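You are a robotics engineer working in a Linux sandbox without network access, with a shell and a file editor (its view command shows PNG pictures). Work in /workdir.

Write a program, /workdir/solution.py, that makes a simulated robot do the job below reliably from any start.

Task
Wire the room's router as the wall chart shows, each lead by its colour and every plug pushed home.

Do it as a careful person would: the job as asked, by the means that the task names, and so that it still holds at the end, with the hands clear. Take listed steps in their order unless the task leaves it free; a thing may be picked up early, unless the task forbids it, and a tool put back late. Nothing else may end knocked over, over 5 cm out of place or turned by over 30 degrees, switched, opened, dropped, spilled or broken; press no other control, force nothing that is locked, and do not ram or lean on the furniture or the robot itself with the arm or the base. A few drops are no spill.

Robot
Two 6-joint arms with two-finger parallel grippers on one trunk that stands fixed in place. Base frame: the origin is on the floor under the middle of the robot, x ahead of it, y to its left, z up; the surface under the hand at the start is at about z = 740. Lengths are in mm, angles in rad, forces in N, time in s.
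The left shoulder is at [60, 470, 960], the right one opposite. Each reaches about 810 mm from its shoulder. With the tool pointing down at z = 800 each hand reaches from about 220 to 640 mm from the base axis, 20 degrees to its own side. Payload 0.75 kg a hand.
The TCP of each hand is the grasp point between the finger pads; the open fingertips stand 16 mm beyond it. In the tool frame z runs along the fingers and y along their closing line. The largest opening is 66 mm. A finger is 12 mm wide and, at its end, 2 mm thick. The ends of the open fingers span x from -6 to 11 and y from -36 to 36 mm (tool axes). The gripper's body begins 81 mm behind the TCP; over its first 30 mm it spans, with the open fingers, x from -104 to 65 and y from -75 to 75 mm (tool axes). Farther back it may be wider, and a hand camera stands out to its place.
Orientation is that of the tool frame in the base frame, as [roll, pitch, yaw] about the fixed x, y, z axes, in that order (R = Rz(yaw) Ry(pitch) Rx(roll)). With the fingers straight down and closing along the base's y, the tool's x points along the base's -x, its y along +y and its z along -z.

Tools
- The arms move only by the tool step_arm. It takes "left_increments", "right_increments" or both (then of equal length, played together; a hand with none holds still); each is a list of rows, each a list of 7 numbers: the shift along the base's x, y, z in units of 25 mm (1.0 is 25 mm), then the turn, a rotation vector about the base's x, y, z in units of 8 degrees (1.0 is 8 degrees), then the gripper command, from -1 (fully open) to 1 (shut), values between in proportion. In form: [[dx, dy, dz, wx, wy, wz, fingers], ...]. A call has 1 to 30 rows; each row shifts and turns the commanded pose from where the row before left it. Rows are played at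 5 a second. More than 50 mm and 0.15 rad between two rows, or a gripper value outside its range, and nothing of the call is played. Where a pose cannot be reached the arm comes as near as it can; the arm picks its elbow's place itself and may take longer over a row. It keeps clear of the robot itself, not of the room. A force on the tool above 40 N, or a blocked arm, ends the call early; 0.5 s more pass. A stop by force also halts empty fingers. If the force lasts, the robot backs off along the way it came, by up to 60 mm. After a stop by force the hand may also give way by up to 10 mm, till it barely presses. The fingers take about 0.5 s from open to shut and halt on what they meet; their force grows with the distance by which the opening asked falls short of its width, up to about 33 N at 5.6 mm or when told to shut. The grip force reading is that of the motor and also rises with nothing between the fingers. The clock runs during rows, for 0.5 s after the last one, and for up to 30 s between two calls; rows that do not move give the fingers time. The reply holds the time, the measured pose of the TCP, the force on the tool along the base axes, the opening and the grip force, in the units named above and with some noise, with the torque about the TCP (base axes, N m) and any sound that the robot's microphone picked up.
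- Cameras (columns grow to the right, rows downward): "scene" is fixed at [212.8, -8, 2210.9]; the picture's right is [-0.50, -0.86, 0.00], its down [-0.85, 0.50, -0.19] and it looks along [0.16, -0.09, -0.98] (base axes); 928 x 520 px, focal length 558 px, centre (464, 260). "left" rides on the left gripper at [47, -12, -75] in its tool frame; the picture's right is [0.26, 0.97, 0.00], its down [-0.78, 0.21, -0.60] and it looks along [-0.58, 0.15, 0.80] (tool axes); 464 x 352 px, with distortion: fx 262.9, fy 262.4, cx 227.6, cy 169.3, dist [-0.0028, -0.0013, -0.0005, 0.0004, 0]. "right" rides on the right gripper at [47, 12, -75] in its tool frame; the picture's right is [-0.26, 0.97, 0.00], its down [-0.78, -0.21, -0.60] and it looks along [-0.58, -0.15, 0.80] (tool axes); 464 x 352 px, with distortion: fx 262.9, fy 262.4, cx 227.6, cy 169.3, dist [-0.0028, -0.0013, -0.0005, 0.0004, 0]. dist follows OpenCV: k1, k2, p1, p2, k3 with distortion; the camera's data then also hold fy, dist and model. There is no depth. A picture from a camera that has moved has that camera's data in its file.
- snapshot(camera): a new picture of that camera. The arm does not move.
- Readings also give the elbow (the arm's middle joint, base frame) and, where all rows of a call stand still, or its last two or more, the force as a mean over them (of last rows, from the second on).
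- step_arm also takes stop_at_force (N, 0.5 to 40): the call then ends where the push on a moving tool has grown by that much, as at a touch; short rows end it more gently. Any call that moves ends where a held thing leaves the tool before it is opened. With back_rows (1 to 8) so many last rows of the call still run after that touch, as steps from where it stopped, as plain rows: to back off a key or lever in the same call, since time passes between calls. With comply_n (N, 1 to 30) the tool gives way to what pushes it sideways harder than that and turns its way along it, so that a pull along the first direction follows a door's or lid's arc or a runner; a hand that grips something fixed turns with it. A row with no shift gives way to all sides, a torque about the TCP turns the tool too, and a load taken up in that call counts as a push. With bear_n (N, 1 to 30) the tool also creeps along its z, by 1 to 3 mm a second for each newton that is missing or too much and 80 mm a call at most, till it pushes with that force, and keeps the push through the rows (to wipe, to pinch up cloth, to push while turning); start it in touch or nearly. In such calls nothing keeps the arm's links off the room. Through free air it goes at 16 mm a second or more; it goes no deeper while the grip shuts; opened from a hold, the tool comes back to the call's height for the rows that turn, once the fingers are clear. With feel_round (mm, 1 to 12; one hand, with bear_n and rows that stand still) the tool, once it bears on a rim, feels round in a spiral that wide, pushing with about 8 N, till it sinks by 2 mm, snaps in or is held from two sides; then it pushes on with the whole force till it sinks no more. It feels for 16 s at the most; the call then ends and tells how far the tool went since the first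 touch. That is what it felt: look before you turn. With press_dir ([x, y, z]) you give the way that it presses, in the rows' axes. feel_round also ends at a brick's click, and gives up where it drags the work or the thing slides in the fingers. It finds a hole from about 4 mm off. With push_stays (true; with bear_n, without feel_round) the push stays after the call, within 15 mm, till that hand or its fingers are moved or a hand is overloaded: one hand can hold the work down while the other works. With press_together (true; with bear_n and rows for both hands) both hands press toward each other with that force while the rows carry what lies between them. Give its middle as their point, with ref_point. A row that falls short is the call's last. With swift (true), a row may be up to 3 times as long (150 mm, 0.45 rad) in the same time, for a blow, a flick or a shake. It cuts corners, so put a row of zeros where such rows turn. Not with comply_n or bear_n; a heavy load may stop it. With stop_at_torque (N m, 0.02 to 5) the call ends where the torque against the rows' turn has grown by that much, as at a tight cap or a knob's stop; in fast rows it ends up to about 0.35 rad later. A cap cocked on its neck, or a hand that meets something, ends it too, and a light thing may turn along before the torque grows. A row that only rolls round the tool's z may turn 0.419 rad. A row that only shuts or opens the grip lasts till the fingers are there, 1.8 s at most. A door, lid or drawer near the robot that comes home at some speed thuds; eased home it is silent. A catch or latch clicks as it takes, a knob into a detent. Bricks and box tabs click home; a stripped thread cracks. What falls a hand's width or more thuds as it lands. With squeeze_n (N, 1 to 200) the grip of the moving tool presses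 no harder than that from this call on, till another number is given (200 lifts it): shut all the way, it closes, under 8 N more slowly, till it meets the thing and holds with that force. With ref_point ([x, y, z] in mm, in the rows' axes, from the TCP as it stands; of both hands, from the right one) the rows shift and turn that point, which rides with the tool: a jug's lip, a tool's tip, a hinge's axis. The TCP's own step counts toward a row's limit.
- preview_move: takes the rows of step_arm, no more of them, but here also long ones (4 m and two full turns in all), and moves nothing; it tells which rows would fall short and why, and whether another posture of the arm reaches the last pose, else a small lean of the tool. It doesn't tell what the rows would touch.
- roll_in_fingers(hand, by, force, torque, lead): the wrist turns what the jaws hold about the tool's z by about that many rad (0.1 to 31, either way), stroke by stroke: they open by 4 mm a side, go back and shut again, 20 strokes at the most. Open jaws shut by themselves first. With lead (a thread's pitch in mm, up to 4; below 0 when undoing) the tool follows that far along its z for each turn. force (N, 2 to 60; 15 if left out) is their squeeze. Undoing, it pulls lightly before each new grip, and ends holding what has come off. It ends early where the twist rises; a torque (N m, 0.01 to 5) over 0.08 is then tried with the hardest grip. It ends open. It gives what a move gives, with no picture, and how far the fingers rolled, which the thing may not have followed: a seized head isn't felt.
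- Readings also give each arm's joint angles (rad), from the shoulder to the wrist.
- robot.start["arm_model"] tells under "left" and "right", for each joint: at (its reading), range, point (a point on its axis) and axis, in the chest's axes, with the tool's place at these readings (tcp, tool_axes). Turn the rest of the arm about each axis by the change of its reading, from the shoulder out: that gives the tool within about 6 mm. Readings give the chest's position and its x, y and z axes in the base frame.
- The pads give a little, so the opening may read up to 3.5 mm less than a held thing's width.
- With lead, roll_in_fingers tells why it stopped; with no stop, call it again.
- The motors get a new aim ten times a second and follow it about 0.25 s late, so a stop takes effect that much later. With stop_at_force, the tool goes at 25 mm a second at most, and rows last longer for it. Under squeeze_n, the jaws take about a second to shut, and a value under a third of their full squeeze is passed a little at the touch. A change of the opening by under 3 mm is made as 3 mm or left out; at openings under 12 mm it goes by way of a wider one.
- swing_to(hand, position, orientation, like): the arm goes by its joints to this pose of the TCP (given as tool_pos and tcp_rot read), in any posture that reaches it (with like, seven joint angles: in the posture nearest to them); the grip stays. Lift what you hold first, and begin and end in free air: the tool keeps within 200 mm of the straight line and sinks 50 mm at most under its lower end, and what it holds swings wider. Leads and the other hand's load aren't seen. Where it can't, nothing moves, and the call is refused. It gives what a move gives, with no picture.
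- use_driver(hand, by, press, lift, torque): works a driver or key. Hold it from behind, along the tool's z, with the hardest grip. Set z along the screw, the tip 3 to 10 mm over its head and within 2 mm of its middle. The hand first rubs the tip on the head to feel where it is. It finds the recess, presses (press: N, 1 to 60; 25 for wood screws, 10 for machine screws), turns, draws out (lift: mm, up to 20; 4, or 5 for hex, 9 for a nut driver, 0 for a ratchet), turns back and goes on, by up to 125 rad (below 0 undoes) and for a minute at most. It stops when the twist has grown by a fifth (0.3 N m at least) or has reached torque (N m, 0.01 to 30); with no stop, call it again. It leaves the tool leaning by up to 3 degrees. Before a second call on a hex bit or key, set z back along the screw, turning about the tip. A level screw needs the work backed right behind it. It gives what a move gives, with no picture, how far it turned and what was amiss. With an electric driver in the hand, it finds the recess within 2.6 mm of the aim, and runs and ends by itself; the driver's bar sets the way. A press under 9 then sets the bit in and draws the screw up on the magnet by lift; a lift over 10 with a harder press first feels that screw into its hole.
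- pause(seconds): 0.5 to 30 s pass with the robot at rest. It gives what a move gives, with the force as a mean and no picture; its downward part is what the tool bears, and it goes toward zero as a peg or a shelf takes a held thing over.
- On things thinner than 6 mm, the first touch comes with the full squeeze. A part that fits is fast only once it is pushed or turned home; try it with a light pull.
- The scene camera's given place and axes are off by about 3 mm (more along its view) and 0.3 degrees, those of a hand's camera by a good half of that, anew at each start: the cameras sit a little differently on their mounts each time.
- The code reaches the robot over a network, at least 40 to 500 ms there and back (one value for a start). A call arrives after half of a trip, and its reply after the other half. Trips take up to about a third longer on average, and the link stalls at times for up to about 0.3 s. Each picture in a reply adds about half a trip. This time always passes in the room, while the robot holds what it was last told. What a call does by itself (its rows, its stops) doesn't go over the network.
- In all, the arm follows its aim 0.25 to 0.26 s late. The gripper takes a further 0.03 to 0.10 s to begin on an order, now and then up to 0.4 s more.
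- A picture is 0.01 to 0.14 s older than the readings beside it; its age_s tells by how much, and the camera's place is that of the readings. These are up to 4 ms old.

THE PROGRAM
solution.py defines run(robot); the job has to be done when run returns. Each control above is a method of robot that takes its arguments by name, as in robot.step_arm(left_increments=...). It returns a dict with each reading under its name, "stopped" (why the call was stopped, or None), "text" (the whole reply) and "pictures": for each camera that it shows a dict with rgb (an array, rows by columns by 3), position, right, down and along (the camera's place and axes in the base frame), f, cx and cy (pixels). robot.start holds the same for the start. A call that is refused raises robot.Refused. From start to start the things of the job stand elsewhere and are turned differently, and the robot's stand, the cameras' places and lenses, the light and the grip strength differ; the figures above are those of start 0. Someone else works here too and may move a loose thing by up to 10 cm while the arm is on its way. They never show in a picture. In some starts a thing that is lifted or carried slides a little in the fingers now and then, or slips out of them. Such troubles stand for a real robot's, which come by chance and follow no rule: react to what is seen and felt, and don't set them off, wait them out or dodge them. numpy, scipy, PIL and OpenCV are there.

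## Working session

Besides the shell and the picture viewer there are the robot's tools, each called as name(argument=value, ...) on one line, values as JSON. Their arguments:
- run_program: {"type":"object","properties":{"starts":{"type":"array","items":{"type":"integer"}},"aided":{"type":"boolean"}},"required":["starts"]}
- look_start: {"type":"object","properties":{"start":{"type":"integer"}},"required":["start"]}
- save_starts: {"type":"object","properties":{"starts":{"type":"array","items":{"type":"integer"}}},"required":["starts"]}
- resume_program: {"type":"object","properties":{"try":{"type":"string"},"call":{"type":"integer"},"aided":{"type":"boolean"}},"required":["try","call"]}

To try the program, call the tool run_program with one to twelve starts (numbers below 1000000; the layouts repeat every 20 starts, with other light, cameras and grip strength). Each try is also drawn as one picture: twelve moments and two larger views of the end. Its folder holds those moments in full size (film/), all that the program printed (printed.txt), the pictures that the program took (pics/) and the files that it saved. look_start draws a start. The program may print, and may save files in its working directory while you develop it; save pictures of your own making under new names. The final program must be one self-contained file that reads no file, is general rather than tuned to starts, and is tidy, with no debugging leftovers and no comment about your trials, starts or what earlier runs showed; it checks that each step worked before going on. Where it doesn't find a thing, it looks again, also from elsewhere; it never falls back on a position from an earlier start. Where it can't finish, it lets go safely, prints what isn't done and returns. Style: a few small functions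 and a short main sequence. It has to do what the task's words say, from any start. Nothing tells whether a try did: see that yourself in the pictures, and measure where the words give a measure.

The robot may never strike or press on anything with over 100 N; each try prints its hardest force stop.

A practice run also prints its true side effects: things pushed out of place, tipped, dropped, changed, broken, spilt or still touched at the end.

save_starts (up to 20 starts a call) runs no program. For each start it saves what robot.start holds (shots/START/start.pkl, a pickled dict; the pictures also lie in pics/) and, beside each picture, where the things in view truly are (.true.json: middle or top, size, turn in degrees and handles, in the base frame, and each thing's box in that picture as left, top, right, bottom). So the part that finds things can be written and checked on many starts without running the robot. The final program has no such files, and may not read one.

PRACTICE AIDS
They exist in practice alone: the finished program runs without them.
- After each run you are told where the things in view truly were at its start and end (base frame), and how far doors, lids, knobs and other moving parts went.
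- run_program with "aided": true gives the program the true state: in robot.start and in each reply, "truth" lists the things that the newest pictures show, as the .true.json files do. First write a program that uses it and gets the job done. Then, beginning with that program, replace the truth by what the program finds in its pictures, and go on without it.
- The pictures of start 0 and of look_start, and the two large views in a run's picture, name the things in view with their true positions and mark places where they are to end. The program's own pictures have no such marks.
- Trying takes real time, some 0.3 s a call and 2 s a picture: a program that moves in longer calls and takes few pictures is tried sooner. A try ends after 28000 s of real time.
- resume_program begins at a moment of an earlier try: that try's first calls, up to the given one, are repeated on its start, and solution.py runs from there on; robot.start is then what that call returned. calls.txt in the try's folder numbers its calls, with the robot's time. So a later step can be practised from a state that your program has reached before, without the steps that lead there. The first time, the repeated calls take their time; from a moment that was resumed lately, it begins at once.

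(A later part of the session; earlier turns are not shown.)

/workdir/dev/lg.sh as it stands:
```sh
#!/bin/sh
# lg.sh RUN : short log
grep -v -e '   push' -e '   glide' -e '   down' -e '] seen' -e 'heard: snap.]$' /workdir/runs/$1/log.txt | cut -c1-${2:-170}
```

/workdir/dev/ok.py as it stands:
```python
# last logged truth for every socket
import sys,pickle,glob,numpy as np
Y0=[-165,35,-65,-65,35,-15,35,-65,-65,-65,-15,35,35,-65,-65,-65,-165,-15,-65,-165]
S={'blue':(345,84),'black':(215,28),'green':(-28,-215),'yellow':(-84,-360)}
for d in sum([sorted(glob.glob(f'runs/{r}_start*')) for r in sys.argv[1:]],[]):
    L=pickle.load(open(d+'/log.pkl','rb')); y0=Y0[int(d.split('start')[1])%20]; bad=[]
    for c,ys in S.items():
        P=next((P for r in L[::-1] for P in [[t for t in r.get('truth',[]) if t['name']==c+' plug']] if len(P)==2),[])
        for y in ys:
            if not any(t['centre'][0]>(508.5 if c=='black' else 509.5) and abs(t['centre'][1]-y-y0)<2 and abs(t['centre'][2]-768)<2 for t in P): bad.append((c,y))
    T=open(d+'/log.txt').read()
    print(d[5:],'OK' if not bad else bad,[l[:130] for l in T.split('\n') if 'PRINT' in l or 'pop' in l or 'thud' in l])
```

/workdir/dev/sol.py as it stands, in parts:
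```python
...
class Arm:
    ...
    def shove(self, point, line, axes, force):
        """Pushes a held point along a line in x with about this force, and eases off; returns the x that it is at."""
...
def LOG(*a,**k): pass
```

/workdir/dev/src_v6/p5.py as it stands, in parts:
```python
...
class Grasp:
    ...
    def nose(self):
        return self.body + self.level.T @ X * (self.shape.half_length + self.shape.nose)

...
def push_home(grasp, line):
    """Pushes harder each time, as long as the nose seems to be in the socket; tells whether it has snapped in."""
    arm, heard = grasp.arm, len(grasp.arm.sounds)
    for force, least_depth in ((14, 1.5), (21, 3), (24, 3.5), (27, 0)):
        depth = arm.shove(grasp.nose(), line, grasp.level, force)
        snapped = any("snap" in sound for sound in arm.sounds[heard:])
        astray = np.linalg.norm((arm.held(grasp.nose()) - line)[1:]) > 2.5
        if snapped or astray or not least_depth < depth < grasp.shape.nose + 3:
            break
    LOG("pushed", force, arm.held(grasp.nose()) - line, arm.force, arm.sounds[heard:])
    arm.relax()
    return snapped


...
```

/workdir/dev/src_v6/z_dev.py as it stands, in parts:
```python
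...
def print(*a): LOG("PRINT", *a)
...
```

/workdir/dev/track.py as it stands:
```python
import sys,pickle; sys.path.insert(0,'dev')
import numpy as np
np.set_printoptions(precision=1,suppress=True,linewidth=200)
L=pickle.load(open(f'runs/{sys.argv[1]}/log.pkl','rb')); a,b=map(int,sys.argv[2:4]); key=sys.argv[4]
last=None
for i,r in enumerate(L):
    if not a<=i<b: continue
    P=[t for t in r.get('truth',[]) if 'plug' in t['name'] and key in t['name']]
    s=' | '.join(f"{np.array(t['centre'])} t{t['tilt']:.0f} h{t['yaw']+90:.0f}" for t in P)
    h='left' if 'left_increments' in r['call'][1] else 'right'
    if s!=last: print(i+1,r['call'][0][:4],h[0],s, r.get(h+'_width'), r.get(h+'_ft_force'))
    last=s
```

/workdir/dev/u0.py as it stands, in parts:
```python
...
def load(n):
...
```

run_program(starts=[1012,1013,1014,1015,1016,1017,1018,1019,1020,1034,1047,1058], aided=true)

```text
start 1012: the program ran to its end; ended at 977 s after 584 calls; force stops 0; side effects: none; picture: runs/022_start1012/film.png
truly, at the start (base frame, mm): blue lead middle [338.0, -89.0, 743.0]; blue plug middle [448.0, -7.0, 747.0], turned -80.0 degrees; blue plug middle [470.0, -125.0, 747.0], turned -80.0 degrees; black lead middle [277.0, 176.0, 743.0]; black plug middle [410.0, 150.0, 747.0], turned -127.0 degrees; black plug middle [338.0, 55.0, 747.0], turned -127.0 degrees; green lead middle [297.0, 380.0, 743.0]; green plug middle [430.0, 414.0, 747.0], turned -101.0 degrees; green plug middle [406.0, 297.0, 747.0], turned -101.0 degrees; yellow lead middle [306.0, -315.0, 743.0]; yellow plug middle [400.0, -215.0, 747.0], turned -69.0 degrees; yellow plug middle [443.0, -327.0, 747.0], turned -69.0 degrees
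truly, at the end (base frame, mm): blue lead middle [402.0, 249.0, 754.0]; blue plug middle [511.0, 380.0, 767.0], turned -90.0 degrees; blue plug middle [511.0, 119.0, 768.0], turned -90.0 degrees; black lead middle [392.0, 159.0, 752.0]; black plug middle [508.0, 250.0, 768.0], turned -90.0 degrees; black plug middle [510.0, 63.0, 768.0], turned -91.0 degrees; green lead middle [392.0, -85.0, 752.0]; green plug middle [511.0, 7.0, 768.0], turned -90.0 degrees; green plug middle [512.0, -180.0, 768.0], turned -90.0 degrees; yellow lead middle [405.0, -186.0, 752.0]; yellow plug middle [511.0, -49.0, 768.0], turned -90.0 degrees; yellow plug middle [511.0, -325.0, 768.0], turned -90.0 degrees
snaps 8 pokes 8 plans 13 prints 1 exc 0 calls 584

start 1013: the program ran to its end; ended at 1195 s after 622 calls; force stops 0; side effects: none; picture: runs/022_start1013/film.png
truly, at the start (base frame, mm): blue lead middle [371.0, -211.0, 744.0]; blue plug middle [462.0, -102.0, 747.0], turned -62.0 degrees; blue plug middle [505.0, -215.0, 747.0], turned -66.0 degrees; black lead middle [323.0, 1.0, 743.0]; black plug middle [442.0, 66.0, 747.0], turned -88.0 degrees; black plug middle [447.0, -54.0, 747.0], turned -88.0 degrees; green lead middle [356.0, 289.0, 743.0]; green plug middle [483.0, 342.0, 747.0], turned -93.0 degrees; green plug middle [476.0, 222.0, 747.0], turned -93.0 degrees; yellow lead middle [292.0, -195.0, 743.0]; yellow plug middle [423.0, -204.0, 747.0], turned -123.0 degrees; yellow plug middle [377.0, -307.0, 747.0], turned -116.0 degrees
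truly, at the end (base frame, mm): blue lead middle [402.0, 148.0, 754.0]; blue plug middle [512.0, 280.0, 768.0], turned -90.0 degrees; blue plug middle [512.0, 19.0, 768.0], turned -90.0 degrees; black lead middle [393.0, 58.0, 751.0]; black plug middle [510.0, 150.0, 768.0], turned -90.0 degrees; black plug middle [510.0, -37.0, 768.0], turned -90.0 degrees; green lead middle [392.0, -188.0, 754.0]; green plug middle [511.0, -93.0, 768.0], turned -90.0 degrees; green plug middle [511.0, -280.0, 768.0], turned -90.0 degrees; yellow lead middle [405.0, -287.0, 752.0]; yellow plug middle [511.0, -149.0, 768.0], turned -90.0 degrees; yellow plug middle [511.0, -425.0, 768.0], turned -90.0 degrees
snaps 8 pokes 8 plans 14 prints 0 exc 0 calls 622

start 1014: the program ran to its end; ended at 1055 s after 635 calls; force stops 0; side effects: none; picture: runs/022_start1014/film.png
truly, at the start (base frame, mm): blue lead middle [347.0, -228.0, 743.0]; blue plug middle [437.0, -123.0, 747.0], turned -67.0 degrees; blue plug middle [484.0, -234.0, 747.0], turned -67.0 degrees; black lead middle [273.0, 56.0, 743.0]; black plug middle [404.0, 88.0, 747.0], turned -102.0 degrees; black plug middle [379.0, -29.0, 747.0], turned -102.0 degrees; green lead middle [346.0, 73.0, 744.0]; green plug middle [431.0, 180.0, 747.0], turned -65.0 degrees; green plug middle [484.0, 72.0, 747.0], turned -64.0 degrees; yellow lead middle [298.0, -405.0, 743.0]; yellow plug middle [399.0, -312.0, 747.0], turned -73.0 degrees; yellow plug middle [434.0, -426.0, 747.0], turned -73.0 degrees
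truly, at the end (base frame, mm): blue lead middle [402.0, 148.0, 755.0]; blue plug middle [512.0, 280.0, 768.0], turned -90.0 degrees; blue plug middle [512.0, 19.0, 768.0], turned -90.0 degrees; black lead middle [393.0, 57.0, 752.0]; black plug middle [510.0, 150.0, 768.0], turned -90.0 degrees; black plug middle [509.0, -37.0, 768.0], turned -90.0 degrees; green lead middle [392.0, -186.0, 752.0]; green plug middle [511.0, -93.0, 768.0], turned -90.0 degrees; green plug middle [511.0, -280.0, 768.0], turned -90.0 degrees; yellow lead middle [405.0, -287.0, 752.0]; yellow plug middle [511.0, -149.0, 768.0], turned -90.0 degrees; yellow plug middle [511.0, -425.0, 768.0], turned -90.0 degrees
snaps 8 pokes 8 plans 15 prints 0 exc 0 calls 635

start 1015: the program ran to its end; ended at 1237 s after 691 calls; force stops 0; side effects: none; picture: runs/022_start1015/film.png
truly, at the start (base frame, mm): blue lead middle [341.0, -184.0, 743.0]; blue plug middle [472.0, -142.0, 747.0], turned -98.0 degrees; blue plug middle [455.0, -260.0, 747.0], turned -98.0 degrees; black lead middle [301.0, 38.0, 743.0]; black plug middle [415.0, 113.0, 747.0], turned -83.0 degrees; black plug middle [430.0, -6.0, 747.0], turned -83.0 degrees; green lead middle [265.0, 272.0, 743.0]; green plug middle [393.0, 320.0, 747.0], turned -95.0 degrees; green plug middle [383.0, 201.0, 747.0], turned -95.0 degrees; yellow lead middle [290.0, -448.0, 743.0]; yellow plug middle [389.0, -353.0, 747.0], turned -72.0 degrees; yellow plug middle [426.0, -468.0, 747.0], turned -72.0 degrees
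truly, at the end (base frame, mm): blue lead middle [402.0, 148.0, 753.0]; blue plug middle [511.0, 280.0, 767.0], turned -90.0 degrees; blue plug middle [512.0, 19.0, 768.0], turned -90.0 degrees; black lead middle [392.0, 57.0, 751.0]; black plug middle [509.0, 150.0, 767.0], turned -90.0 degrees; black plug middle [510.0, -37.0, 768.0], turned -90.0 degrees; green lead middle [392.0, -186.0, 752.0]; green plug middle [511.0, -93.0, 768.0], turned -90.0 degrees; green plug middle [511.0, -280.0, 768.0], turned -90.0 degrees; yellow lead middle [405.0, -287.0, 751.0]; yellow plug middle [511.0, -150.0, 768.0], turned -90.0 degrees; yellow plug middle [511.0, -425.0, 768.0], turned -91.0 degrees
snaps 8 pokes 9 plans 16 prints 1 exc 0 calls 691

start 1016: the program ran to its end; ended at 1275 s after 691 calls; force stops 0; side effects: none; picture: runs/022_start1016/film.png
truly, at the start (base frame, mm): blue lead middle [304.0, -274.0, 743.0]; blue plug middle [388.0, -165.0, 747.0], turned -63.0 degrees; blue plug middle [442.0, -272.0, 747.0], turned -63.0 degrees; black lead middle [390.0, 6.0, 743.0]; black plug middle [524.0, -14.0, 747.0], turned -124.0 degrees; black plug middle [457.0, -114.0, 747.0], turned -126.0 degrees; green lead middle [309.0, -16.0, 744.0]; green plug middle [387.0, 99.0, 747.0], turned -58.0 degrees; green plug middle [442.0, -1.0, 747.0], turned -58.0 degrees; yellow lead middle [319.0, -454.0, 743.0]; yellow plug middle [447.0, -403.0, 747.0], turned -94.0 degrees; yellow plug middle [438.0, -523.0, 747.0], turned -94.0 degrees
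truly, at the end (base frame, mm): blue lead middle [402.0, 48.0, 754.0]; blue plug middle [512.0, 180.0, 768.0], turned -90.0 degrees; blue plug middle [511.0, -81.0, 768.0], turned -91.0 degrees; black lead middle [393.0, -43.0, 752.0]; black plug middle [510.0, 50.0, 768.0], turned -90.0 degrees; black plug middle [510.0, -137.0, 768.0], turned -90.0 degrees; green lead middle [392.0, -285.0, 753.0]; green plug middle [511.0, -193.0, 768.0], turned -90.0 degrees; green plug middle [511.0, -380.0, 768.0], turned -90.0 degrees; yellow lead middle [405.0, -386.0, 751.0]; yellow plug middle [511.0, -249.0, 768.0], turned -90.0 degrees; yellow plug middle [511.0, -525.0, 767.0], turned -90.0 degrees
snaps 8 pokes 11 plans 15 prints 0 exc 0 calls 691

start 1017: the program ran to its end; ended at 1415 s after 781 calls; force stops 0; side effects: none; picture: runs/022_start1017/film.png
truly, at the start (base frame, mm): blue lead middle [336.0, -28.0, 745.0]; blue plug middle [468.0, -42.0, 747.0], turned -120.0 degrees; blue plug middle [408.0, -146.0, 747.0], turned -120.0 degrees; black lead middle [285.0, 114.0, 743.0]; black plug middle [420.0, 127.0, 747.0], turned -110.0 degrees; black plug middle [378.0, 15.0, 747.0], turned -110.0 degrees; green lead middle [299.0, 380.0, 743.0]; green plug middle [435.0, 399.0, 747.0], turned -108.0 degrees; green plug middle [398.0, 285.0, 747.0], turned -108.0 degrees; yellow lead middle [350.0, -157.0, 743.0]; yellow plug middle [486.0, -176.0, 747.0], turned -124.0 degrees; yellow plug middle [420.0, -276.0, 747.0], turned -124.0 degrees
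truly, at the end (base frame, mm): blue lead middle [403.0, 201.0, 756.0]; blue plug middle [512.0, 330.0, 768.0], turned -90.0 degrees; blue plug middle [512.0, 69.0, 768.0], turned -90.0 degrees; black lead middle [393.0, 108.0, 752.0]; black plug middle [510.0, 200.0, 768.0], turned -90.0 degrees; black plug middle [510.0, 13.0, 768.0], turned -91.0 degrees; green lead middle [392.0, -135.0, 752.0]; green plug middle [511.0, -43.0, 768.0], turned -90.0 degrees; yellow lead middle [405.0, -238.0, 752.0]; yellow plug middle [511.0, -100.0, 768.0], turned -90.0 degrees; yellow plug middle [511.0, -375.0, 768.0], turned -90.0 degrees
snaps 8 pokes 10 plans 18 prints 1 exc 0 calls 781

start 1018: the program ran to its end; ended at 1423 s after 684 calls; force stops 0; side effects: none; picture: runs/022_start1018/film.png
truly, at the start (base frame, mm): blue lead middle [278.0, -218.0, 744.0]; blue plug middle [399.0, -141.0, 747.0], turned -79.0 degrees; blue plug middle [401.0, -261.0, 747.0], turned -81.0 degrees; black lead middle [287.0, -14.0, 743.0]; black plug middle [398.0, 65.0, 747.0], turned -81.0 degrees; black plug middle [417.0, -54.0, 747.0], turned -81.0 degrees; green lead middle [302.0, 239.0, 743.0]; green plug middle [438.0, 258.0, 747.0], turned -108.0 degrees; green plug middle [401.0, 144.0, 747.0], turned -108.0 degrees; yellow lead middle [277.0, -348.0, 744.0]; yellow plug middle [402.0, -338.0, 747.0], turned -120.0 degrees; yellow plug middle [373.0, -465.0, 747.0], turned -117.0 degrees
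truly, at the end (base frame, mm): blue lead middle [402.0, 148.0, 753.0]; blue plug middle [511.0, 280.0, 767.0], turned -90.0 degrees; blue plug middle [511.0, 19.0, 768.0], turned -90.0 degrees; black lead middle [393.0, 58.0, 751.0]; black plug middle [510.0, 150.0, 768.0], turned -90.0 degrees; black plug middle [510.0, -37.0, 767.0], turned -89.0 degrees; green lead middle [392.0, -189.0, 753.0]; green plug middle [511.0, -93.0, 768.0], turned -90.0 degrees; green plug middle [511.0, -280.0, 768.0], turned -90.0 degrees; yellow lead middle [404.0, -287.0, 751.0]; yellow plug middle [510.0, -150.0, 768.0], turned -90.0 degrees; yellow plug middle [511.0, -425.0, 768.0], turned -91.0 degrees
snaps 8 pokes 10 plans 16 prints 0 exc 0 calls 684

start 1019: the program ran to its end; ended at 1029 s after 559 calls; force stops 0; side effects: none; picture: runs/022_start1019/film.png
truly, at the start (base frame, mm): blue lead middle [333.0, -289.0, 743.0]; blue plug middle [450.0, -218.0, 747.0], turned -85.0 degrees; blue plug middle [461.0, -337.0, 747.0], turned -85.0 degrees; black lead middle [344.0, -30.0, 743.0]; black plug middle [480.0, -18.0, 747.0], turned -111.0 degrees; black plug middle [436.0, -130.0, 747.0], turned -111.0 degrees; green lead middle [374.0, 284.0, 742.0]; green plug middle [509.0, 259.0, 747.0], turned -127.0 degrees; green plug middle [437.0, 162.0, 747.0], turned -127.0 degrees; yellow lead middle [333.0, -499.0, 743.0]; yellow plug middle [411.0, -386.0, 747.0], turned -60.0 degrees; yellow plug middle [470.0, -490.0, 747.0], turned -60.0 degrees
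truly, at the end (base frame, mm): blue lead middle [402.0, 49.0, 755.0]; blue plug middle [511.0, 180.0, 768.0], turned -90.0 degrees; blue plug middle [511.0, -81.0, 768.0], turned -91.0 degrees; black lead middle [393.0, -42.0, 751.0]; black plug middle [510.0, 50.0, 768.0], turned -90.0 degrees; black plug middle [510.0, -137.0, 768.0], turned -90.0 degrees; green lead middle [392.0, -285.0, 753.0]; green plug middle [511.0, -193.0, 768.0], turned -90.0 degrees; green plug middle [512.0, -380.0, 768.0], turned -90.0 degrees; yellow lead middle [405.0, -386.0, 752.0]; yellow plug middle [510.0, -249.0, 768.0], turned -90.0 degrees; yellow plug middle [511.0, -525.0, 768.0], turned -90.0 degrees
snaps 8 pokes 8 plans 12 prints 0 exc 0 calls 559

start 1020: the program ran to its end; ended at 1086 s after 651 calls; force stops 0; side effects: none; picture: runs/022_start1020/film.png
truly, at the start (base frame, mm): blue lead middle [309.0, -274.0, 744.0]; blue plug middle [446.0, -223.0, 747.0], turned -88.0 degrees; blue plug middle [419.0, -339.0, 747.0], turned -92.0 degrees; black lead middle [329.0, -70.0, 743.0]; black plug middle [457.0, -27.0, 747.0], turned -98.0 degrees; black plug middle [441.0, -146.0, 747.0], turned -98.0 degrees; green lead middle [362.0, 180.0, 743.0]; green plug middle [492.0, 225.0, 747.0], turned -97.0 degrees; green plug middle [478.0, 106.0, 747.0], turned -97.0 degrees; yellow lead middle [282.0, -398.0, 744.0]; yellow plug middle [405.0, -388.0, 747.0], turned -116.0 degrees; yellow plug middle [388.0, -503.0, 747.0], turned -115.0 degrees
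truly, at the end (base frame, mm): blue lead middle [402.0, 49.0, 754.0]; blue plug middle [512.0, 180.0, 768.0], turned -90.0 degrees; blue plug middle [511.0, -81.0, 768.0], turned -90.0 degrees; black lead middle [392.0, -44.0, 752.0]; black plug middle [510.0, 50.0, 768.0], turned -90.0 degrees; black plug middle [509.0, -137.0, 768.0], turned -91.0 degrees; green lead middle [392.0, -285.0, 753.0]; green plug middle [511.0, -193.0, 768.0], turned -90.0 degrees; green plug middle [510.0, -380.0, 768.0], turned -90.0 degrees; yellow lead middle [405.0, -387.0, 751.0]; yellow plug middle [511.0, -249.0, 768.0], turned -90.0 degrees; yellow plug middle [511.0, -525.0, 768.0], turned -90.0 degrees
snaps 8 pokes 10 plans 14 prints 0 exc 0 calls 651

start 1034: the program ran to its end; ended at 1162 s after 633 calls; force stops 0; side effects: none; picture: runs/022_start1034/film.png
truly, at the start (base frame, mm): blue lead middle [347.0, -228.0, 743.0]; blue plug middle [437.0, -123.0, 747.0], turned -67.0 degrees; blue plug middle [484.0, -234.0, 747.0], turned -67.0 degrees; black lead middle [273.0, 56.0, 743.0]; black plug middle [404.0, 88.0, 747.0], turned -102.0 degrees; black plug middle [379.0, -29.0, 747.0], turned -102.0 degrees; green lead middle [346.0, 73.0, 744.0]; green plug middle [431.0, 180.0, 747.0], turned -65.0 degrees; green plug middle [484.0, 72.0, 747.0], turned -64.0 degrees; yellow lead middle [298.0, -405.0, 743.0]; yellow plug middle [399.0, -312.0, 747.0], turned -73.0 degrees; yellow plug middle [434.0, -426.0, 747.0], turned -73.0 degrees
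truly, at the end (base frame, mm): blue lead middle [402.0, 148.0, 754.0]; blue plug middle [512.0, 280.0, 768.0], turned -90.0 degrees; blue plug middle [511.0, 19.0, 768.0], turned -90.0 degrees; black lead middle [393.0, 58.0, 751.0]; black plug middle [510.0, 150.0, 768.0], turned -90.0 degrees; black plug middle [510.0, -37.0, 768.0], turned -90.0 degrees; green lead middle [392.0, -189.0, 752.0]; green plug middle [511.0, -93.0, 768.0], turned -90.0 degrees; green plug middle [511.0, -280.0, 768.0], turned -90.0 degrees; yellow lead middle [405.0, -287.0, 752.0]; yellow plug middle [511.0, -149.0, 768.0], turned -90.0 degrees; yellow plug middle [511.0, -425.0, 768.0], turned -90.0 degrees
snaps 8 pokes 10 plans 14 prints 0 exc 0 calls 633

start 1047: the program ran to its end; ended at 1314 s after 791 calls; force stops 0; side effects: none; picture: runs/022_start1047/film.png
truly, at the start (base frame, mm): blue lead middle [295.0, -171.0, 743.0]; blue plug middle [407.0, -92.0, 747.0], turned -81.0 degrees; blue plug middle [426.0, -210.0, 747.0], turned -81.0 degrees; black lead middle [311.0, 43.0, 744.0]; black plug middle [418.0, 119.0, 747.0], turned -84.0 degrees; black plug middle [444.0, 1.0, 747.0], turned -83.0 degrees; green lead middle [266.0, 156.0, 743.0]; green plug middle [403.0, 167.0, 747.0], turned -112.0 degrees; green plug middle [356.0, 52.0, 747.0], turned -111.0 degrees; yellow lead middle [359.0, -446.0, 743.0]; yellow plug middle [454.0, -347.0, 747.0], turned -70.0 degrees; yellow plug middle [495.0, -459.0, 747.0], turned -70.0 degrees
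truly, at the end (base frame, mm): blue lead middle [401.0, 149.0, 754.0]; blue plug middle [512.0, 280.0, 768.0], turned -90.0 degrees; blue plug middle [510.0, 19.0, 768.0], turned -91.0 degrees; black lead middle [393.0, 57.0, 752.0]; black plug middle [509.0, 150.0, 768.0], turned -90.0 degrees; green lead middle [392.0, -189.0, 753.0]; green plug middle [511.0, -94.0, 768.0], turned -90.0 degrees; green plug middle [511.0, -280.0, 768.0], turned -90.0 degrees; yellow lead middle [405.0, -287.0, 752.0]; yellow plug middle [511.0, -150.0, 768.0], turned -90.0 degrees; yellow plug middle [511.0, -425.0, 768.0], turned -90.0 degrees
snaps 8 pokes 10 plans 17 prints 0 exc 0 calls 791

start 1058: the program ran to its end; ended at 1124 s after 658 calls; force stops 0; side effects: none; picture: runs/022_start1058/film.png
truly, at the start (base frame, mm): blue lead middle [278.0, -218.0, 744.0]; blue plug middle [399.0, -141.0, 747.0], turned -79.0 degrees; blue plug middle [401.0, -261.0, 747.0], turned -81.0 degrees; black lead middle [287.0, -14.0, 743.0]; black plug middle [398.0, 65.0, 747.0], turned -81.0 degrees; black plug middle [417.0, -54.0, 747.0], turned -81.0 degrees; green lead middle [302.0, 239.0, 743.0]; green plug middle [438.0, 258.0, 747.0], turned -108.0 degrees; green plug middle [401.0, 144.0, 747.0], turned -108.0 degrees; yellow lead middle [277.0, -348.0, 744.0]; yellow plug middle [402.0, -338.0, 747.0], turned -120.0 degrees; yellow plug middle [373.0, -465.0, 747.0], turned -117.0 degrees
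truly, at the end (base frame, mm): blue lead middle [402.0, 148.0, 755.0]; blue plug middle [512.0, 280.0, 768.0], turned -90.0 degrees; blue plug middle [512.0, 19.0, 768.0], turned -90.0 degrees; black lead middle [393.0, 59.0, 752.0]; black plug middle [510.0, 150.0, 768.0], turned -90.0 degrees; black plug middle [510.0, -37.0, 768.0], turned -90.0 degrees; green lead middle [392.0, -189.0, 753.0]; green plug middle [511.0, -94.0, 768.0], turned -90.0 degrees; green plug middle [511.0, -280.0, 768.0], turned -90.0 degrees; yellow lead middle [405.0, -288.0, 752.0]; yellow plug middle [511.0, -150.0, 768.0], turned -89.0 degrees; yellow plug middle [511.0, -425.0, 768.0], turned -90.0 degrees
snaps 8 pokes 8 plans 16 prints 0 exc 0 calls 658
```

```bash
cd /workdir && python dev/ok.py 022 && cp -r src dev/src_v7 && grep 'seat' runs/022_start1012/log.txt | cut -c1-100 | tail -9; grep -h 'seat power' runs/02[012]_start*/log.txt | awk '{print $NF}' | sort | uniq -c | paste -sd' '
```

```text
022_start1012 [('black', 215)] ["[213 372] TEXT ['heard: thud', 'stopped in row 5 (left hand): the held thing left the tool; the commanded pose is now the measured", '[213 372] PRINT the left arm was stopped: stopped in row 5 (left hand): the held thing left the tool; the commanded pose is now th']
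022_start1013 OK []
022_start1014 OK []
022_start1015 OK ['[396 708] PRINT the right arm was stopped: stopped in row 8 (right hand): the held thing left the tool; the commanded pose is now ']
022_start1016 OK []
022_start1017 OK ['[256 485] PRINT the fingers are 14.8 mm apart, so the blue plug is not between them']
022_start1018 OK []
022_start1019 OK []
022_start1020 OK []
022_start1034 OK []
022_start1047 OK []
022_start1058 OK []
[563 940] seat data outlet NET 15 [-0.8 -0.2  0. ] 0 0.86
[565 941] seat data outlet NET 15 [-0.9  0.1  0. ] 0 0.84
[567 945] seat router NET 15 [-1.   0.2  0. ] 0 0.88
[569 948] seat router AP 25 [-0.4 -0.6  0. ] 0 0.84
[572 955] seat access point AP 15 [-1.2 -0.3  0. ] 0 0.85
[574 958] seat router TV 15 [-0.4  0.1  0. ] 3 0.77
[576 962] seat TV receiver TV 15 [-0.9 -0.9  0. ] 0 0.63
[579 968] seat power supply DC 15 [-0.5 -1.9  0. ] -3 0.53
[583 973] seat router DC 15 [0.5 0.  0. ] 0 0.6
      3 0.44       4 0.45       2 0.46       5 0.47       7 0.48       8 0.49      10 0.5       8 0.51       7 0.52       5 0.53       1 0.54       5 0.55       1 0.56       1 0.58       1 0.61
```

View /workdir/runs/022_start1012/film.png

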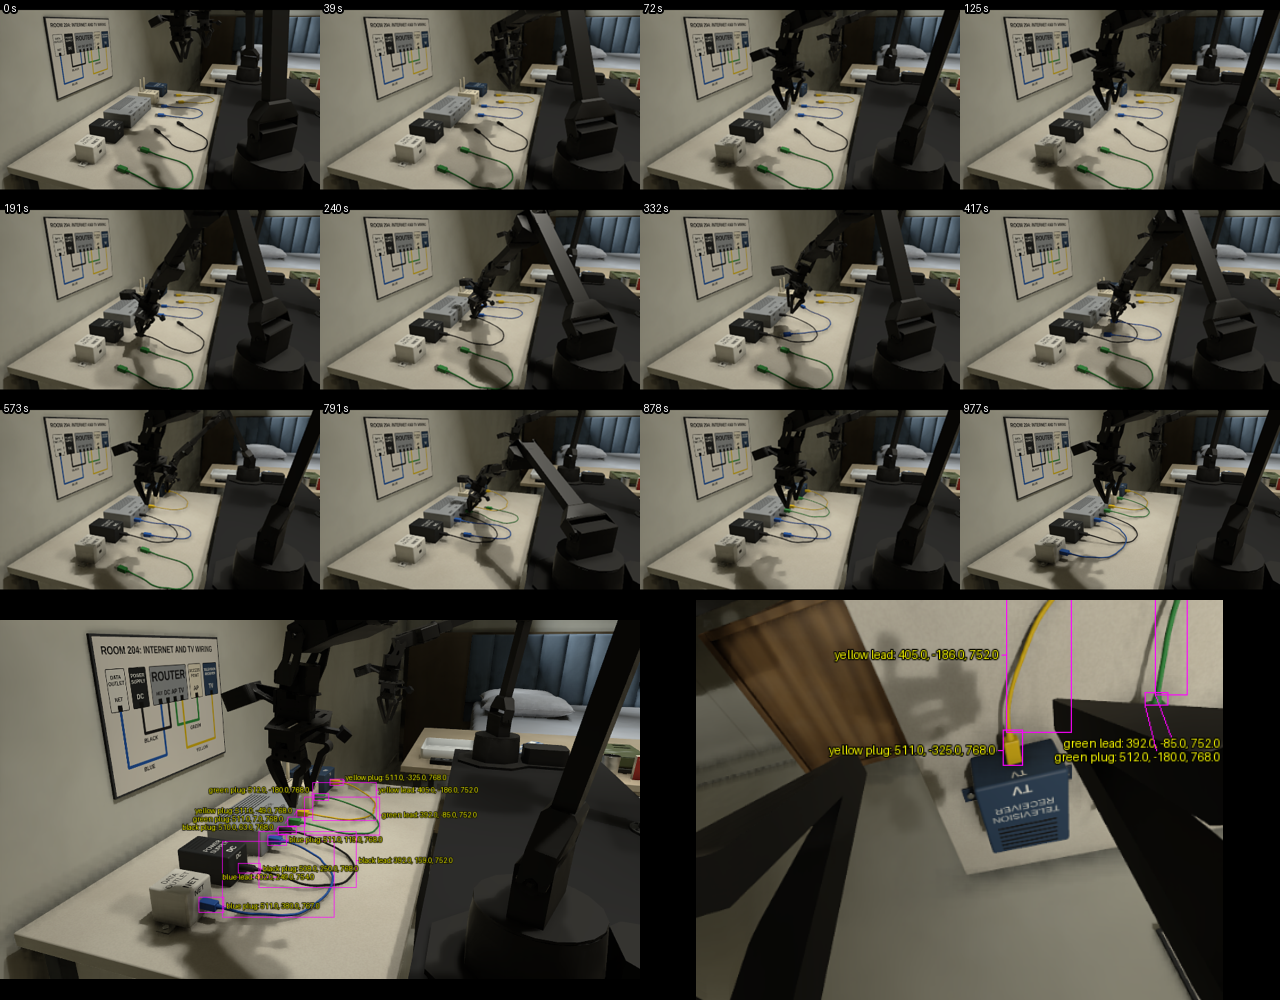

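```bash
cd /workdir && sh dev/lg.sh 022_start1012 | sed -n 1,30p | cut -c1-150; python dev/track.py 022_start1012 90 600 black | cut -c1-150 | awk 'NR>20' | head -60
```

```text
[20 29] cal [(([530.4,  34.3, 741.5]), ([ 0.6, -0.4, -0. , -1.9, -0.6,  0.7])), (([523. ,  34.8, 738.2]), ([-0.6,  0.1,  0.1,  1.3,  1.1, -1. ]))]
[23 35] chart [(('blue', 'black', 'blue', 'black', 'green', 'yellow', 'green', 'yellow'), 41)]
[58 92] CROSS [460, 455, 462, 463] []
[82 135] CROSS [460, 456, 463, 463] []
[82 135] WALK black
[89 161] PLAN black left [-115.   115.2] -36 -3 20 [-2.4  0.  14.6]
[91 164] watch [-0.5  0.7  0. ] 0.0 0.91 0.88
[96 173] took 12.6 [-2.2  0.  13.3]
[96 173]    ->  Socket(device='power supply', word='DC', y=215) [-65. 215.   7.] 14
[107 191] held [-0.1 -0.7  0. ] 0.57
[110 194] label [0.  0.4 0.2]
[115 200] poke (0, -0.3) [ 1.2 -1.3  0.1]
[123 214] seat power supply DC 15 [-0.1 -0.1  0. ] 0 0.48
[127 218] PLAN black left [-184.7   17.1] -52 -3 20 [-2.4  0.  14.6]
[129 225] watch [-1.6  1.4  0. ] 0.0 0.89 0.88
[134 233] took 12.6 [-1.  -0.  14.6]
[134 233]    ->  Socket(device='router', word='DC', y=28) [-65.  28.   7.] -12
[147 254] held [ 5. -0.  0.] 0.67
[150 257] label [ 0.  -0.  -0.1]
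[155 263] poke (0, -0.3) [ 1.5 -0.4 -0.5]
[163 280] seat router DC 15 [ 0.9 -0.6  0. ] -3 0.62
[163 280] WALK blue
[175 300] PLAN blue left [-77.7 -42.9] 10 -3 20 [-2.4  0.  14.6]
[177 304] watch [ 0. -0.  0.] 1.5 0.79 0.89
[182 312] took 15.2 [-2.8 -0.  13.4]
[182 312]    ->  [-90.  157.5   7. ] 30
[202 349] PLAN blue left [ -53.1 -151.3] -38 -20 35 [-15.9   0.   26.5]
[205 356] watch [-0.7  0.4  0. ] 0.0 0.76 0.89
[210 364] took 5.5 [-16.3   0.   26.5]
[210 364]    ->  [-100.    87.5    7. ] 30
118 step l [508. 250. 768.] t90 h0 | [340.  53. 747.] t90 h-52 12.6 [-0.6, 0.4, -1.6]
134 step l [508. 250. 768.] t90 h0 | [341.  52. 747.] t90 h-52 12.6 [-1.2, 2.3, 1.9]
135 step l [508. 250. 768.] t90 h0 | [332.  52. 818.] t91 h-51 12.6 [2.8, -4.5, -2.4]
136 step l [508. 250. 768.] t90 h0 | [463.  60. 813.] t90 h-12 12.6 [-4.8, 5.0, 0.1]
137 step l [508. 250. 768.] t90 h0 | [457.  67. 767.] t90 h-11 12.6 [0.6, -1.6, 1.7]
138 step l [508. 250. 768.] t90 h0 | [457.  63. 752.] t89 h-12 12.6 [-3.7, 4.8, 1.3]
139 step l [508. 250. 768.] t90 h0 | [458.  66. 752.] t89 h-12 12.6 [4.4, -6.2, -2.3]
140 step l [508. 250. 768.] t90 h0 | [459.  63. 758.] t90 h-12 12.6 [4.5, -5.2, -2.6]
141 step l [508. 250. 768.] t90 h0 | [462.  62. 752.] t90 h-12 12.6 [-2.3, 3.2, 0.5]
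142 step l [508. 250. 768.] t90 h0 | [463.  61. 747.] t90 h-20 18.5 [0.9, -1.2, -1.0]
143 step l [508. 250. 768.] t90 h0 | [463.  61. 747.] t90 h-21 18.5 [-4.1, 5.1, 1.3]
144 step l [508. 250. 768.] t90 h0 | [465.  62. 747.] t90 h-12 12.6 [-2.8, 3.9, 1.5]
145 step l [508. 250. 768.] t90 h0 | [464.  64. 772.] t90 h-12 12.6 [5.7, -6.7, -2.6]
146 step l [508. 250. 768.] t90 h0 | [447.  66. 774.] t90 h0 12.6 [3.3, -4.6, -3.4]
148 step l [508. 250. 768.] t90 h0 | [466.  63. 772.] t90 h0 12.6 [-4.0, 5.6, 0.9]
149 step l [508. 250. 768.] t90 h0 | [478.  63. 769.] t90 h0 12.6 [-5.8, 6.4, 1.0]
151 step l [508. 250. 768.] t90 h0 | [484.  63. 766.] t89 h-1 12.6 [-4.8, 7.2, 0.4]
152 step l [508. 250. 768.] t90 h0 | [487.  63. 768.] t89 h-1 12.6 [-5.4, 5.7, 1.3]
153 step l [508. 250. 768.] t90 h0 | [491.  62. 768.] t90 h-1 12.6 [-5.4, 5.8, 0.7]
154 step l [508. 250. 768.] t90 h0 | [494.  63. 767.] t90 h0 12.6 [-4.9, 6.1, 2.5]
155 step l [508. 250. 768.] t90 h0 | [500.  63. 767.] t91 h0 12.6 [-8.4, 8.5, 2.8]
156 step l [508. 250. 768.] t90 h0 | [504.  63. 767.] t91 h-1 12.6 [-2.3, 0.3, -0.1]
157 step l [508. 250. 768.] t90 h0 | [510.  64. 768.] t90 h-1 12.6 [-0.9, -1.1, -0.5]
158 step l [508. 250. 768.] t90 h0 | [510.  63. 769.] t88 h-1 12.6 [3.3, -2.8, -2.2]
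212 step l [508. 250. 768.] t90 h0 | [510.  63. 769.] t89 h-1 5.5 [3.2, -5.6, -2.7]
213 step l [508. 250. 768.] t90 h0 | [510.  63. 768.] t90 h-1 0.0 [1.3, -1.1, 2.2]
542 step l [508. 250. 768.] t91 h0 | [510.  63. 768.] t90 h-1 20.0 [0.0, 0.3, 0.0]
```

```bash
cd /workdir && cat > dev/depth.py <<'E'
# plug depth after each snap
import sys,pickle,glob,re,numpy as np,collections
Y0=[-165,35,-65,-65,35,-15,35,-65,-65,-65,-15,35,35,-65,-65,-65,-165,-15,-65,-165]
S={'blue':(345,84),'black':(215,28),'green':(-28,-215),'yellow':(-84,-360)}
C=collections.defaultdict(collections.Counter)
for d in sum([sorted(glob.glob(f'runs/{r}_start*')) for r in sys.argv[1:]],[]):
    L=pickle.load(open(d+'/log.pkl','rb')); y0=Y0[int(d.split('start')[1])%20]
    snaps=[i for i,r in enumerate(L) if 'heard: snap' in r['text']]
    for c,ys in S.items():
        for y in ys:
            def at(i):
                for t in L[i].get('truth',[]):
                    if t['name']==c+' plug' and t['centre'][0]>505 and abs(t['centre'][1]-y-y0)<3 and abs(t['centre'][2]-768)<3: return t['centre'][0]-(510 if c=='black' else 511)
            own=[i for i in snaps if at(i) is not None and all(at(j) is None for j in range(i-12,i-6))]
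            if not own: continue
            i=own[0]; end=next(at(j) for j in range(len(L)-1,0,-1) if at(j) is not None)
            seq=[at(i+k) for k in (0,1,2,3,4)]+[end]
            for k,v in enumerate(seq): C[c=='black',k][v]+=1
            if end<=-1 and c!='black' or end<=-2: print(d[5:],c,y,i+1,seq)
for k in sorted(C): print(k,sorted(C[k].items(),key=lambda x:(x[0] is None,x[0])))
E
python dev/depth.py 020 021 022
```

```text
020_start25 yellow -360 358 [-1.0, -1.0, -1.0, -1.0, -1.0, -1.0]
020_start34 blue 345 636 [-1.0, -1.0, -1.0, -1.0, -1.0, -1.0]
020_start34 green -28 553 [-1.0, -1.0, -1.0, -1.0, -1.0, -1.0]
020_start35 green -215 589 [-1.0, -1.0, -1.0, -1.0, -1.0, -1.0]
021_start1003 yellow -360 381 [-1.0, -1.0, -1.0, -1.0, -1.0, -1.0]
021_start1004 green -28 482 [-1.0, -1.0, -1.0, -1.0, -1.0, -1.0]
021_start1006 yellow -360 400 [-1.0, -1.0, -1.0, -1.0, -1.0, -1.0]
021_start1009 blue 84 302 [-1.0, -1.0, -1.0, -1.0, -1.0, -1.0]
021_start1010 blue 345 607 [-1.0, -1.0, -1.0, -1.0, -1.0, -1.0]
022_start1012 black 215 117 [-2.0, -2.0, -2.0, -2.0, -2.0, -2.0]
022_start1018 yellow -84 457 [-1.0, -1.0, -1.0, -1.0, -1.0, -1.0]
022_start1019 yellow -84 276 [-1.0, -1.0, -1.0, -1.0, -1.0, -1.0]
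022_start1020 green -215 559 [-1.0, -1.0, -1.0, -1.0, -1.0, -1.0]
022_start1047 blue 84 433 [-1.0, -1.0, -1.0, -1.0, -1.0, -1.0]
(False, 0) [(-1.0, 13), (0.0, 127), (1.0, 64)]
(False, 1) [(-1.0, 13), (0.0, 140), (1.0, 51)]
(False, 2) [(-1.0, 13), (0.0, 155), (1.0, 36)]
(False, 3) [(-1.0, 13), (0.0, 155), (1.0, 36)]
(False, 4) [(-1.0, 13), (0.0, 155), (1.0, 36)]
(False, 5) [(-1.0, 13), (0.0, 162), (1.0, 29)]
(True, 0) [(-2.0, 2), (-1.0, 10), (0.0, 56)]
(True, 1) [(-2.0, 2), (-1.0, 11), (0.0, 55)]
(True, 2) [(-2.0, 2), (-1.0, 11), (0.0, 55)]
(True, 3) [(-2.0, 2), (-1.0, 11), (0.0, 55)]
(True, 4) [(-2.0, 2), (-1.0, 11), (0.0, 55)]
(True, 5) [(-2.0, 1), (-1.0, 10), (0.0, 57)]
```

```bash
cd /workdir && python dev/track.py 022_start1012 176 222 blue | cut -c1-150; sh dev/lg.sh 022_start1012 | sed -n 30,42p | cut -c1-150; echo; sh dev/lg.sh 022_start1015 | grep -B8 -A8 'PRINT' | cut -c1-150; python dev/track.py 022_start1015 380 402 yellow | cut -c1-150; echo; sh dev/lg.sh 022_start1017 | grep -B4 -A6 'PRINT' | cut -c1-150; cat dev/pics.py
```

```text
177 snap r [448.  -7. 747.] t90 h10 | [ 470. -125.  747.] t90 h10 None None
182 step l [449.  -7. 747.] t90 h11 | [ 470. -125.  747.] t90 h10 15.2 [-3.4, 5.7, 2.0]
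183 step l [439.  -2. 807.] t89 h11 | [ 470. -125.  747.] t90 h10 15.2 [0.5, -0.4, -3.1]
184 step l [438. 189. 831.] t91 h29 | [ 473. -118.  747.] t90 h-35 15.2 [4.8, -4.3, -1.7]
185 step l [433. 191. 785.] t90 h30 | [ 473. -117.  747.] t90 h-37 15.2 [0.7, -0.9, 1.9]
186 step l [427. 192. 770.] t90 h29 | [ 473. -117.  747.] t90 h-37 15.2 [-2.0, 4.2, 1.9]
187 step l [432. 189. 758.] t90 h29 | [ 473. -117.  747.] t90 h-38 15.2 [-3.6, 3.5, 1.9]
188 step l [436. 192. 750.] t90 h29 | [ 473. -117.  747.] t90 h-38 15.2 [0.0, 0.5, 1.6]
189 step l [439. 191. 747.] t90 h29 | [ 473. -117.  747.] t90 h-38 15.2 [-4.8, 3.9, 4.1]
190 step l [440. 190. 747.] t90 h32 | [ 473. -117.  747.] t90 h-38 28.1 [-1.4, 0.4, -0.1]
210 step l [440. 190. 747.] t90 h32 | [ 473. -117.  747.] t91 h-36 5.5 [-5.8, 8.7, 2.5]
211 step l [440. 190. 747.] t90 h33 | [ 466. -116.  813.] t92 h-36 5.5 [6.5, -11.0, -3.0]
212 step l [438. 188. 747.] t90 h31 | [427. 122. 831.] t94 h30 5.5 [3.2, -5.6, -2.7]
213 step l [438. 189. 747.] t90 h25 | [478. 142. 748.] t86 h36 0.0 [1.3, -1.1, 2.2]
[210 364]    ->  [-100.    87.5    7. ] 30
[213 372] TEXT ['heard: thud', 'stopped in row 5 (left hand): the held thing left the tool; the commanded pose is now the measured one']
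[213 372] PRINT the left arm was stopped: stopped in row 5 (left hand): the held thing left the tool; the commanded pose is now the measured one
[223 387] PLAN blue left [-47. 104.] 34 2 20 [ 3.5  0.  16.2]
[225 390] watch [0.9 2.2 0. ] 1.5 0.83 0.79
[230 398] took 14.8 [ 4.4  0.  14.8]
[230 398]    ->  Socket(device='router', word='NET', y=84) [-55.  84.   7.] 0
[241 417] held [-5.7 -0.4  0. ] 0.61
[244 420] label [0.  0.4 0.2]
[249 426] poke (0, -0.3) [ 0.2 -1.9  0.1]
[258 446] seat router NET 15 [-1.1 -0.1  0. ] 0 0.87
[262 450] WALK yellow
[271 464] PLAN yellow right [-125.9 -250.5] 20 -3 15 [-2.3  0.  13.8]

[365 658] label [ 0.  0. -0.]
[370 665] poke (0, -0.3) [ 2.4 -0.2 -1.1]
[379 682] seat TV receiver TV 15 [-1.5 -1.1  0. ] 0 0.54
[387 692] PLAN yellow right [-135.6 -286.5] 6 -3 10 [-2.2  0.  13. ]
[390 697] watch [-0.8  0.7  0. ] 1.5 0.84 0.89
[395 706] took 14.9 [ 0.   0.  12.2]
[395 706]    ->  Socket(device='router', word='TV', y=-84) [-65. -84.   7.] 30
[396 708] TEXT ['stopped in row 8 (right hand): the held thing left the tool; the commanded pose is now the measured one']
[396 708] PRINT the right arm was stopped: stopped in row 8 (right hand): the held thing left the tool; the commanded pose is now the measured one
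[417 738] PLAN yellow right [-127.3 -256.4] 26 -3 10 [-2.2  0.  13. ]
[419 743] watch [-0.2 -0.1  0. ] 0.0 0.82 0.89
[424 752] took 14.9 [ 0.2 -0.  11. ]
[424 752]    ->  Socket(device='router', word='TV', y=-84) [-65. -84.   7.] 30
[436 775] held [-0.6 -0.5  0. ] 0.73
[439 778] label [0.  0.3 0.1]
[444 785] poke (0, -0.3) [ 2.6 -0.3 -0.2]
[452 802] seat router TV 15 [-0.4 -0.5  0. ] 3 0.81
381 snap r [ 390. -351.  747.] t90 h7 | [ 511. -425.  767.] t92 h0 None None
395 step r [ 391. -352.  747.] t90 h6 | [ 511. -425.  767.] t92 h0 14.9 [-4.3, -1.1, 1.4]
396 step r [ 398. -321.  747.] t90 h26 | [ 511. -425.  767.] t92 h0 0.0 [-0.9, 0.2, 1.1]

[237 451] seat router DC 20 [ 0.7 -0.7  0. ] -3 0.52
[237 451] WALK blue
[249 472] PLAN blue left [-89.  -72.8] -8 -20 40 [-14.8   0.   28.2]
[251 477] watch [ 3.5 -0.5  0. ] 0.0 0.77 0.91
[256 485] PRINT the fingers are 14.8 mm apart, so the blue plug is not between them
[285 528] PLAN blue left [-87.6 -78.8] -12 -8 40 [-5.6  0.  20.5]
[287 538] watch [ 3.6 -1.1  0. ] 0.0 0.7 0.88
[292 546] took 15.0 [-4.1  0.  19.7]
[292 546]    ->  [-90.  137.5   7. ] 30
[311 582] PLAN blue right [ -95.1 -177.5] -40 -3 20 [-2.4  0.  14.6]
[313 587] watch [ 0.1 -0.3  0. ] -1.5 0.88 0.87
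# pics.py RUN cols scale i1 i2 ... : sheet of the snapshots nearest to these calls
import sys; sys.path.insert(0,'dev')
from rl import *
R=Run(sys.argv[1]); ims=[]
for a in sys.argv[4:]:
    i=min(R.files,key=lambda k:abs(k+1-int(a))); im=overlay(R.view(i),[])
    cv2.putText(im,str(i+1),(5,20),0,.6,(255,255,0),2); ims.append(im)
sheet(ims,int(sys.argv[2]),scale=float(sys.argv[3]))
```

```bash
cd /workdir && python - <<'E'
def sub(f,a,b):
    s=open(f).read(); assert s.count(a)==1,(f,a,s.count(a)); open(f,'w').write(s.replace(a,b))
sub('src/p5.py',"""    LOG("pushed", force,""","""    if snapped:  # the catch takes a little before the plug is all the way in
        arm.shove(grasp.nose(), line, grasp.level, min(force + 4, 27))
    LOG("pushed", force,""")
E
sh dev/build.sh
```

```text
(no output)
```

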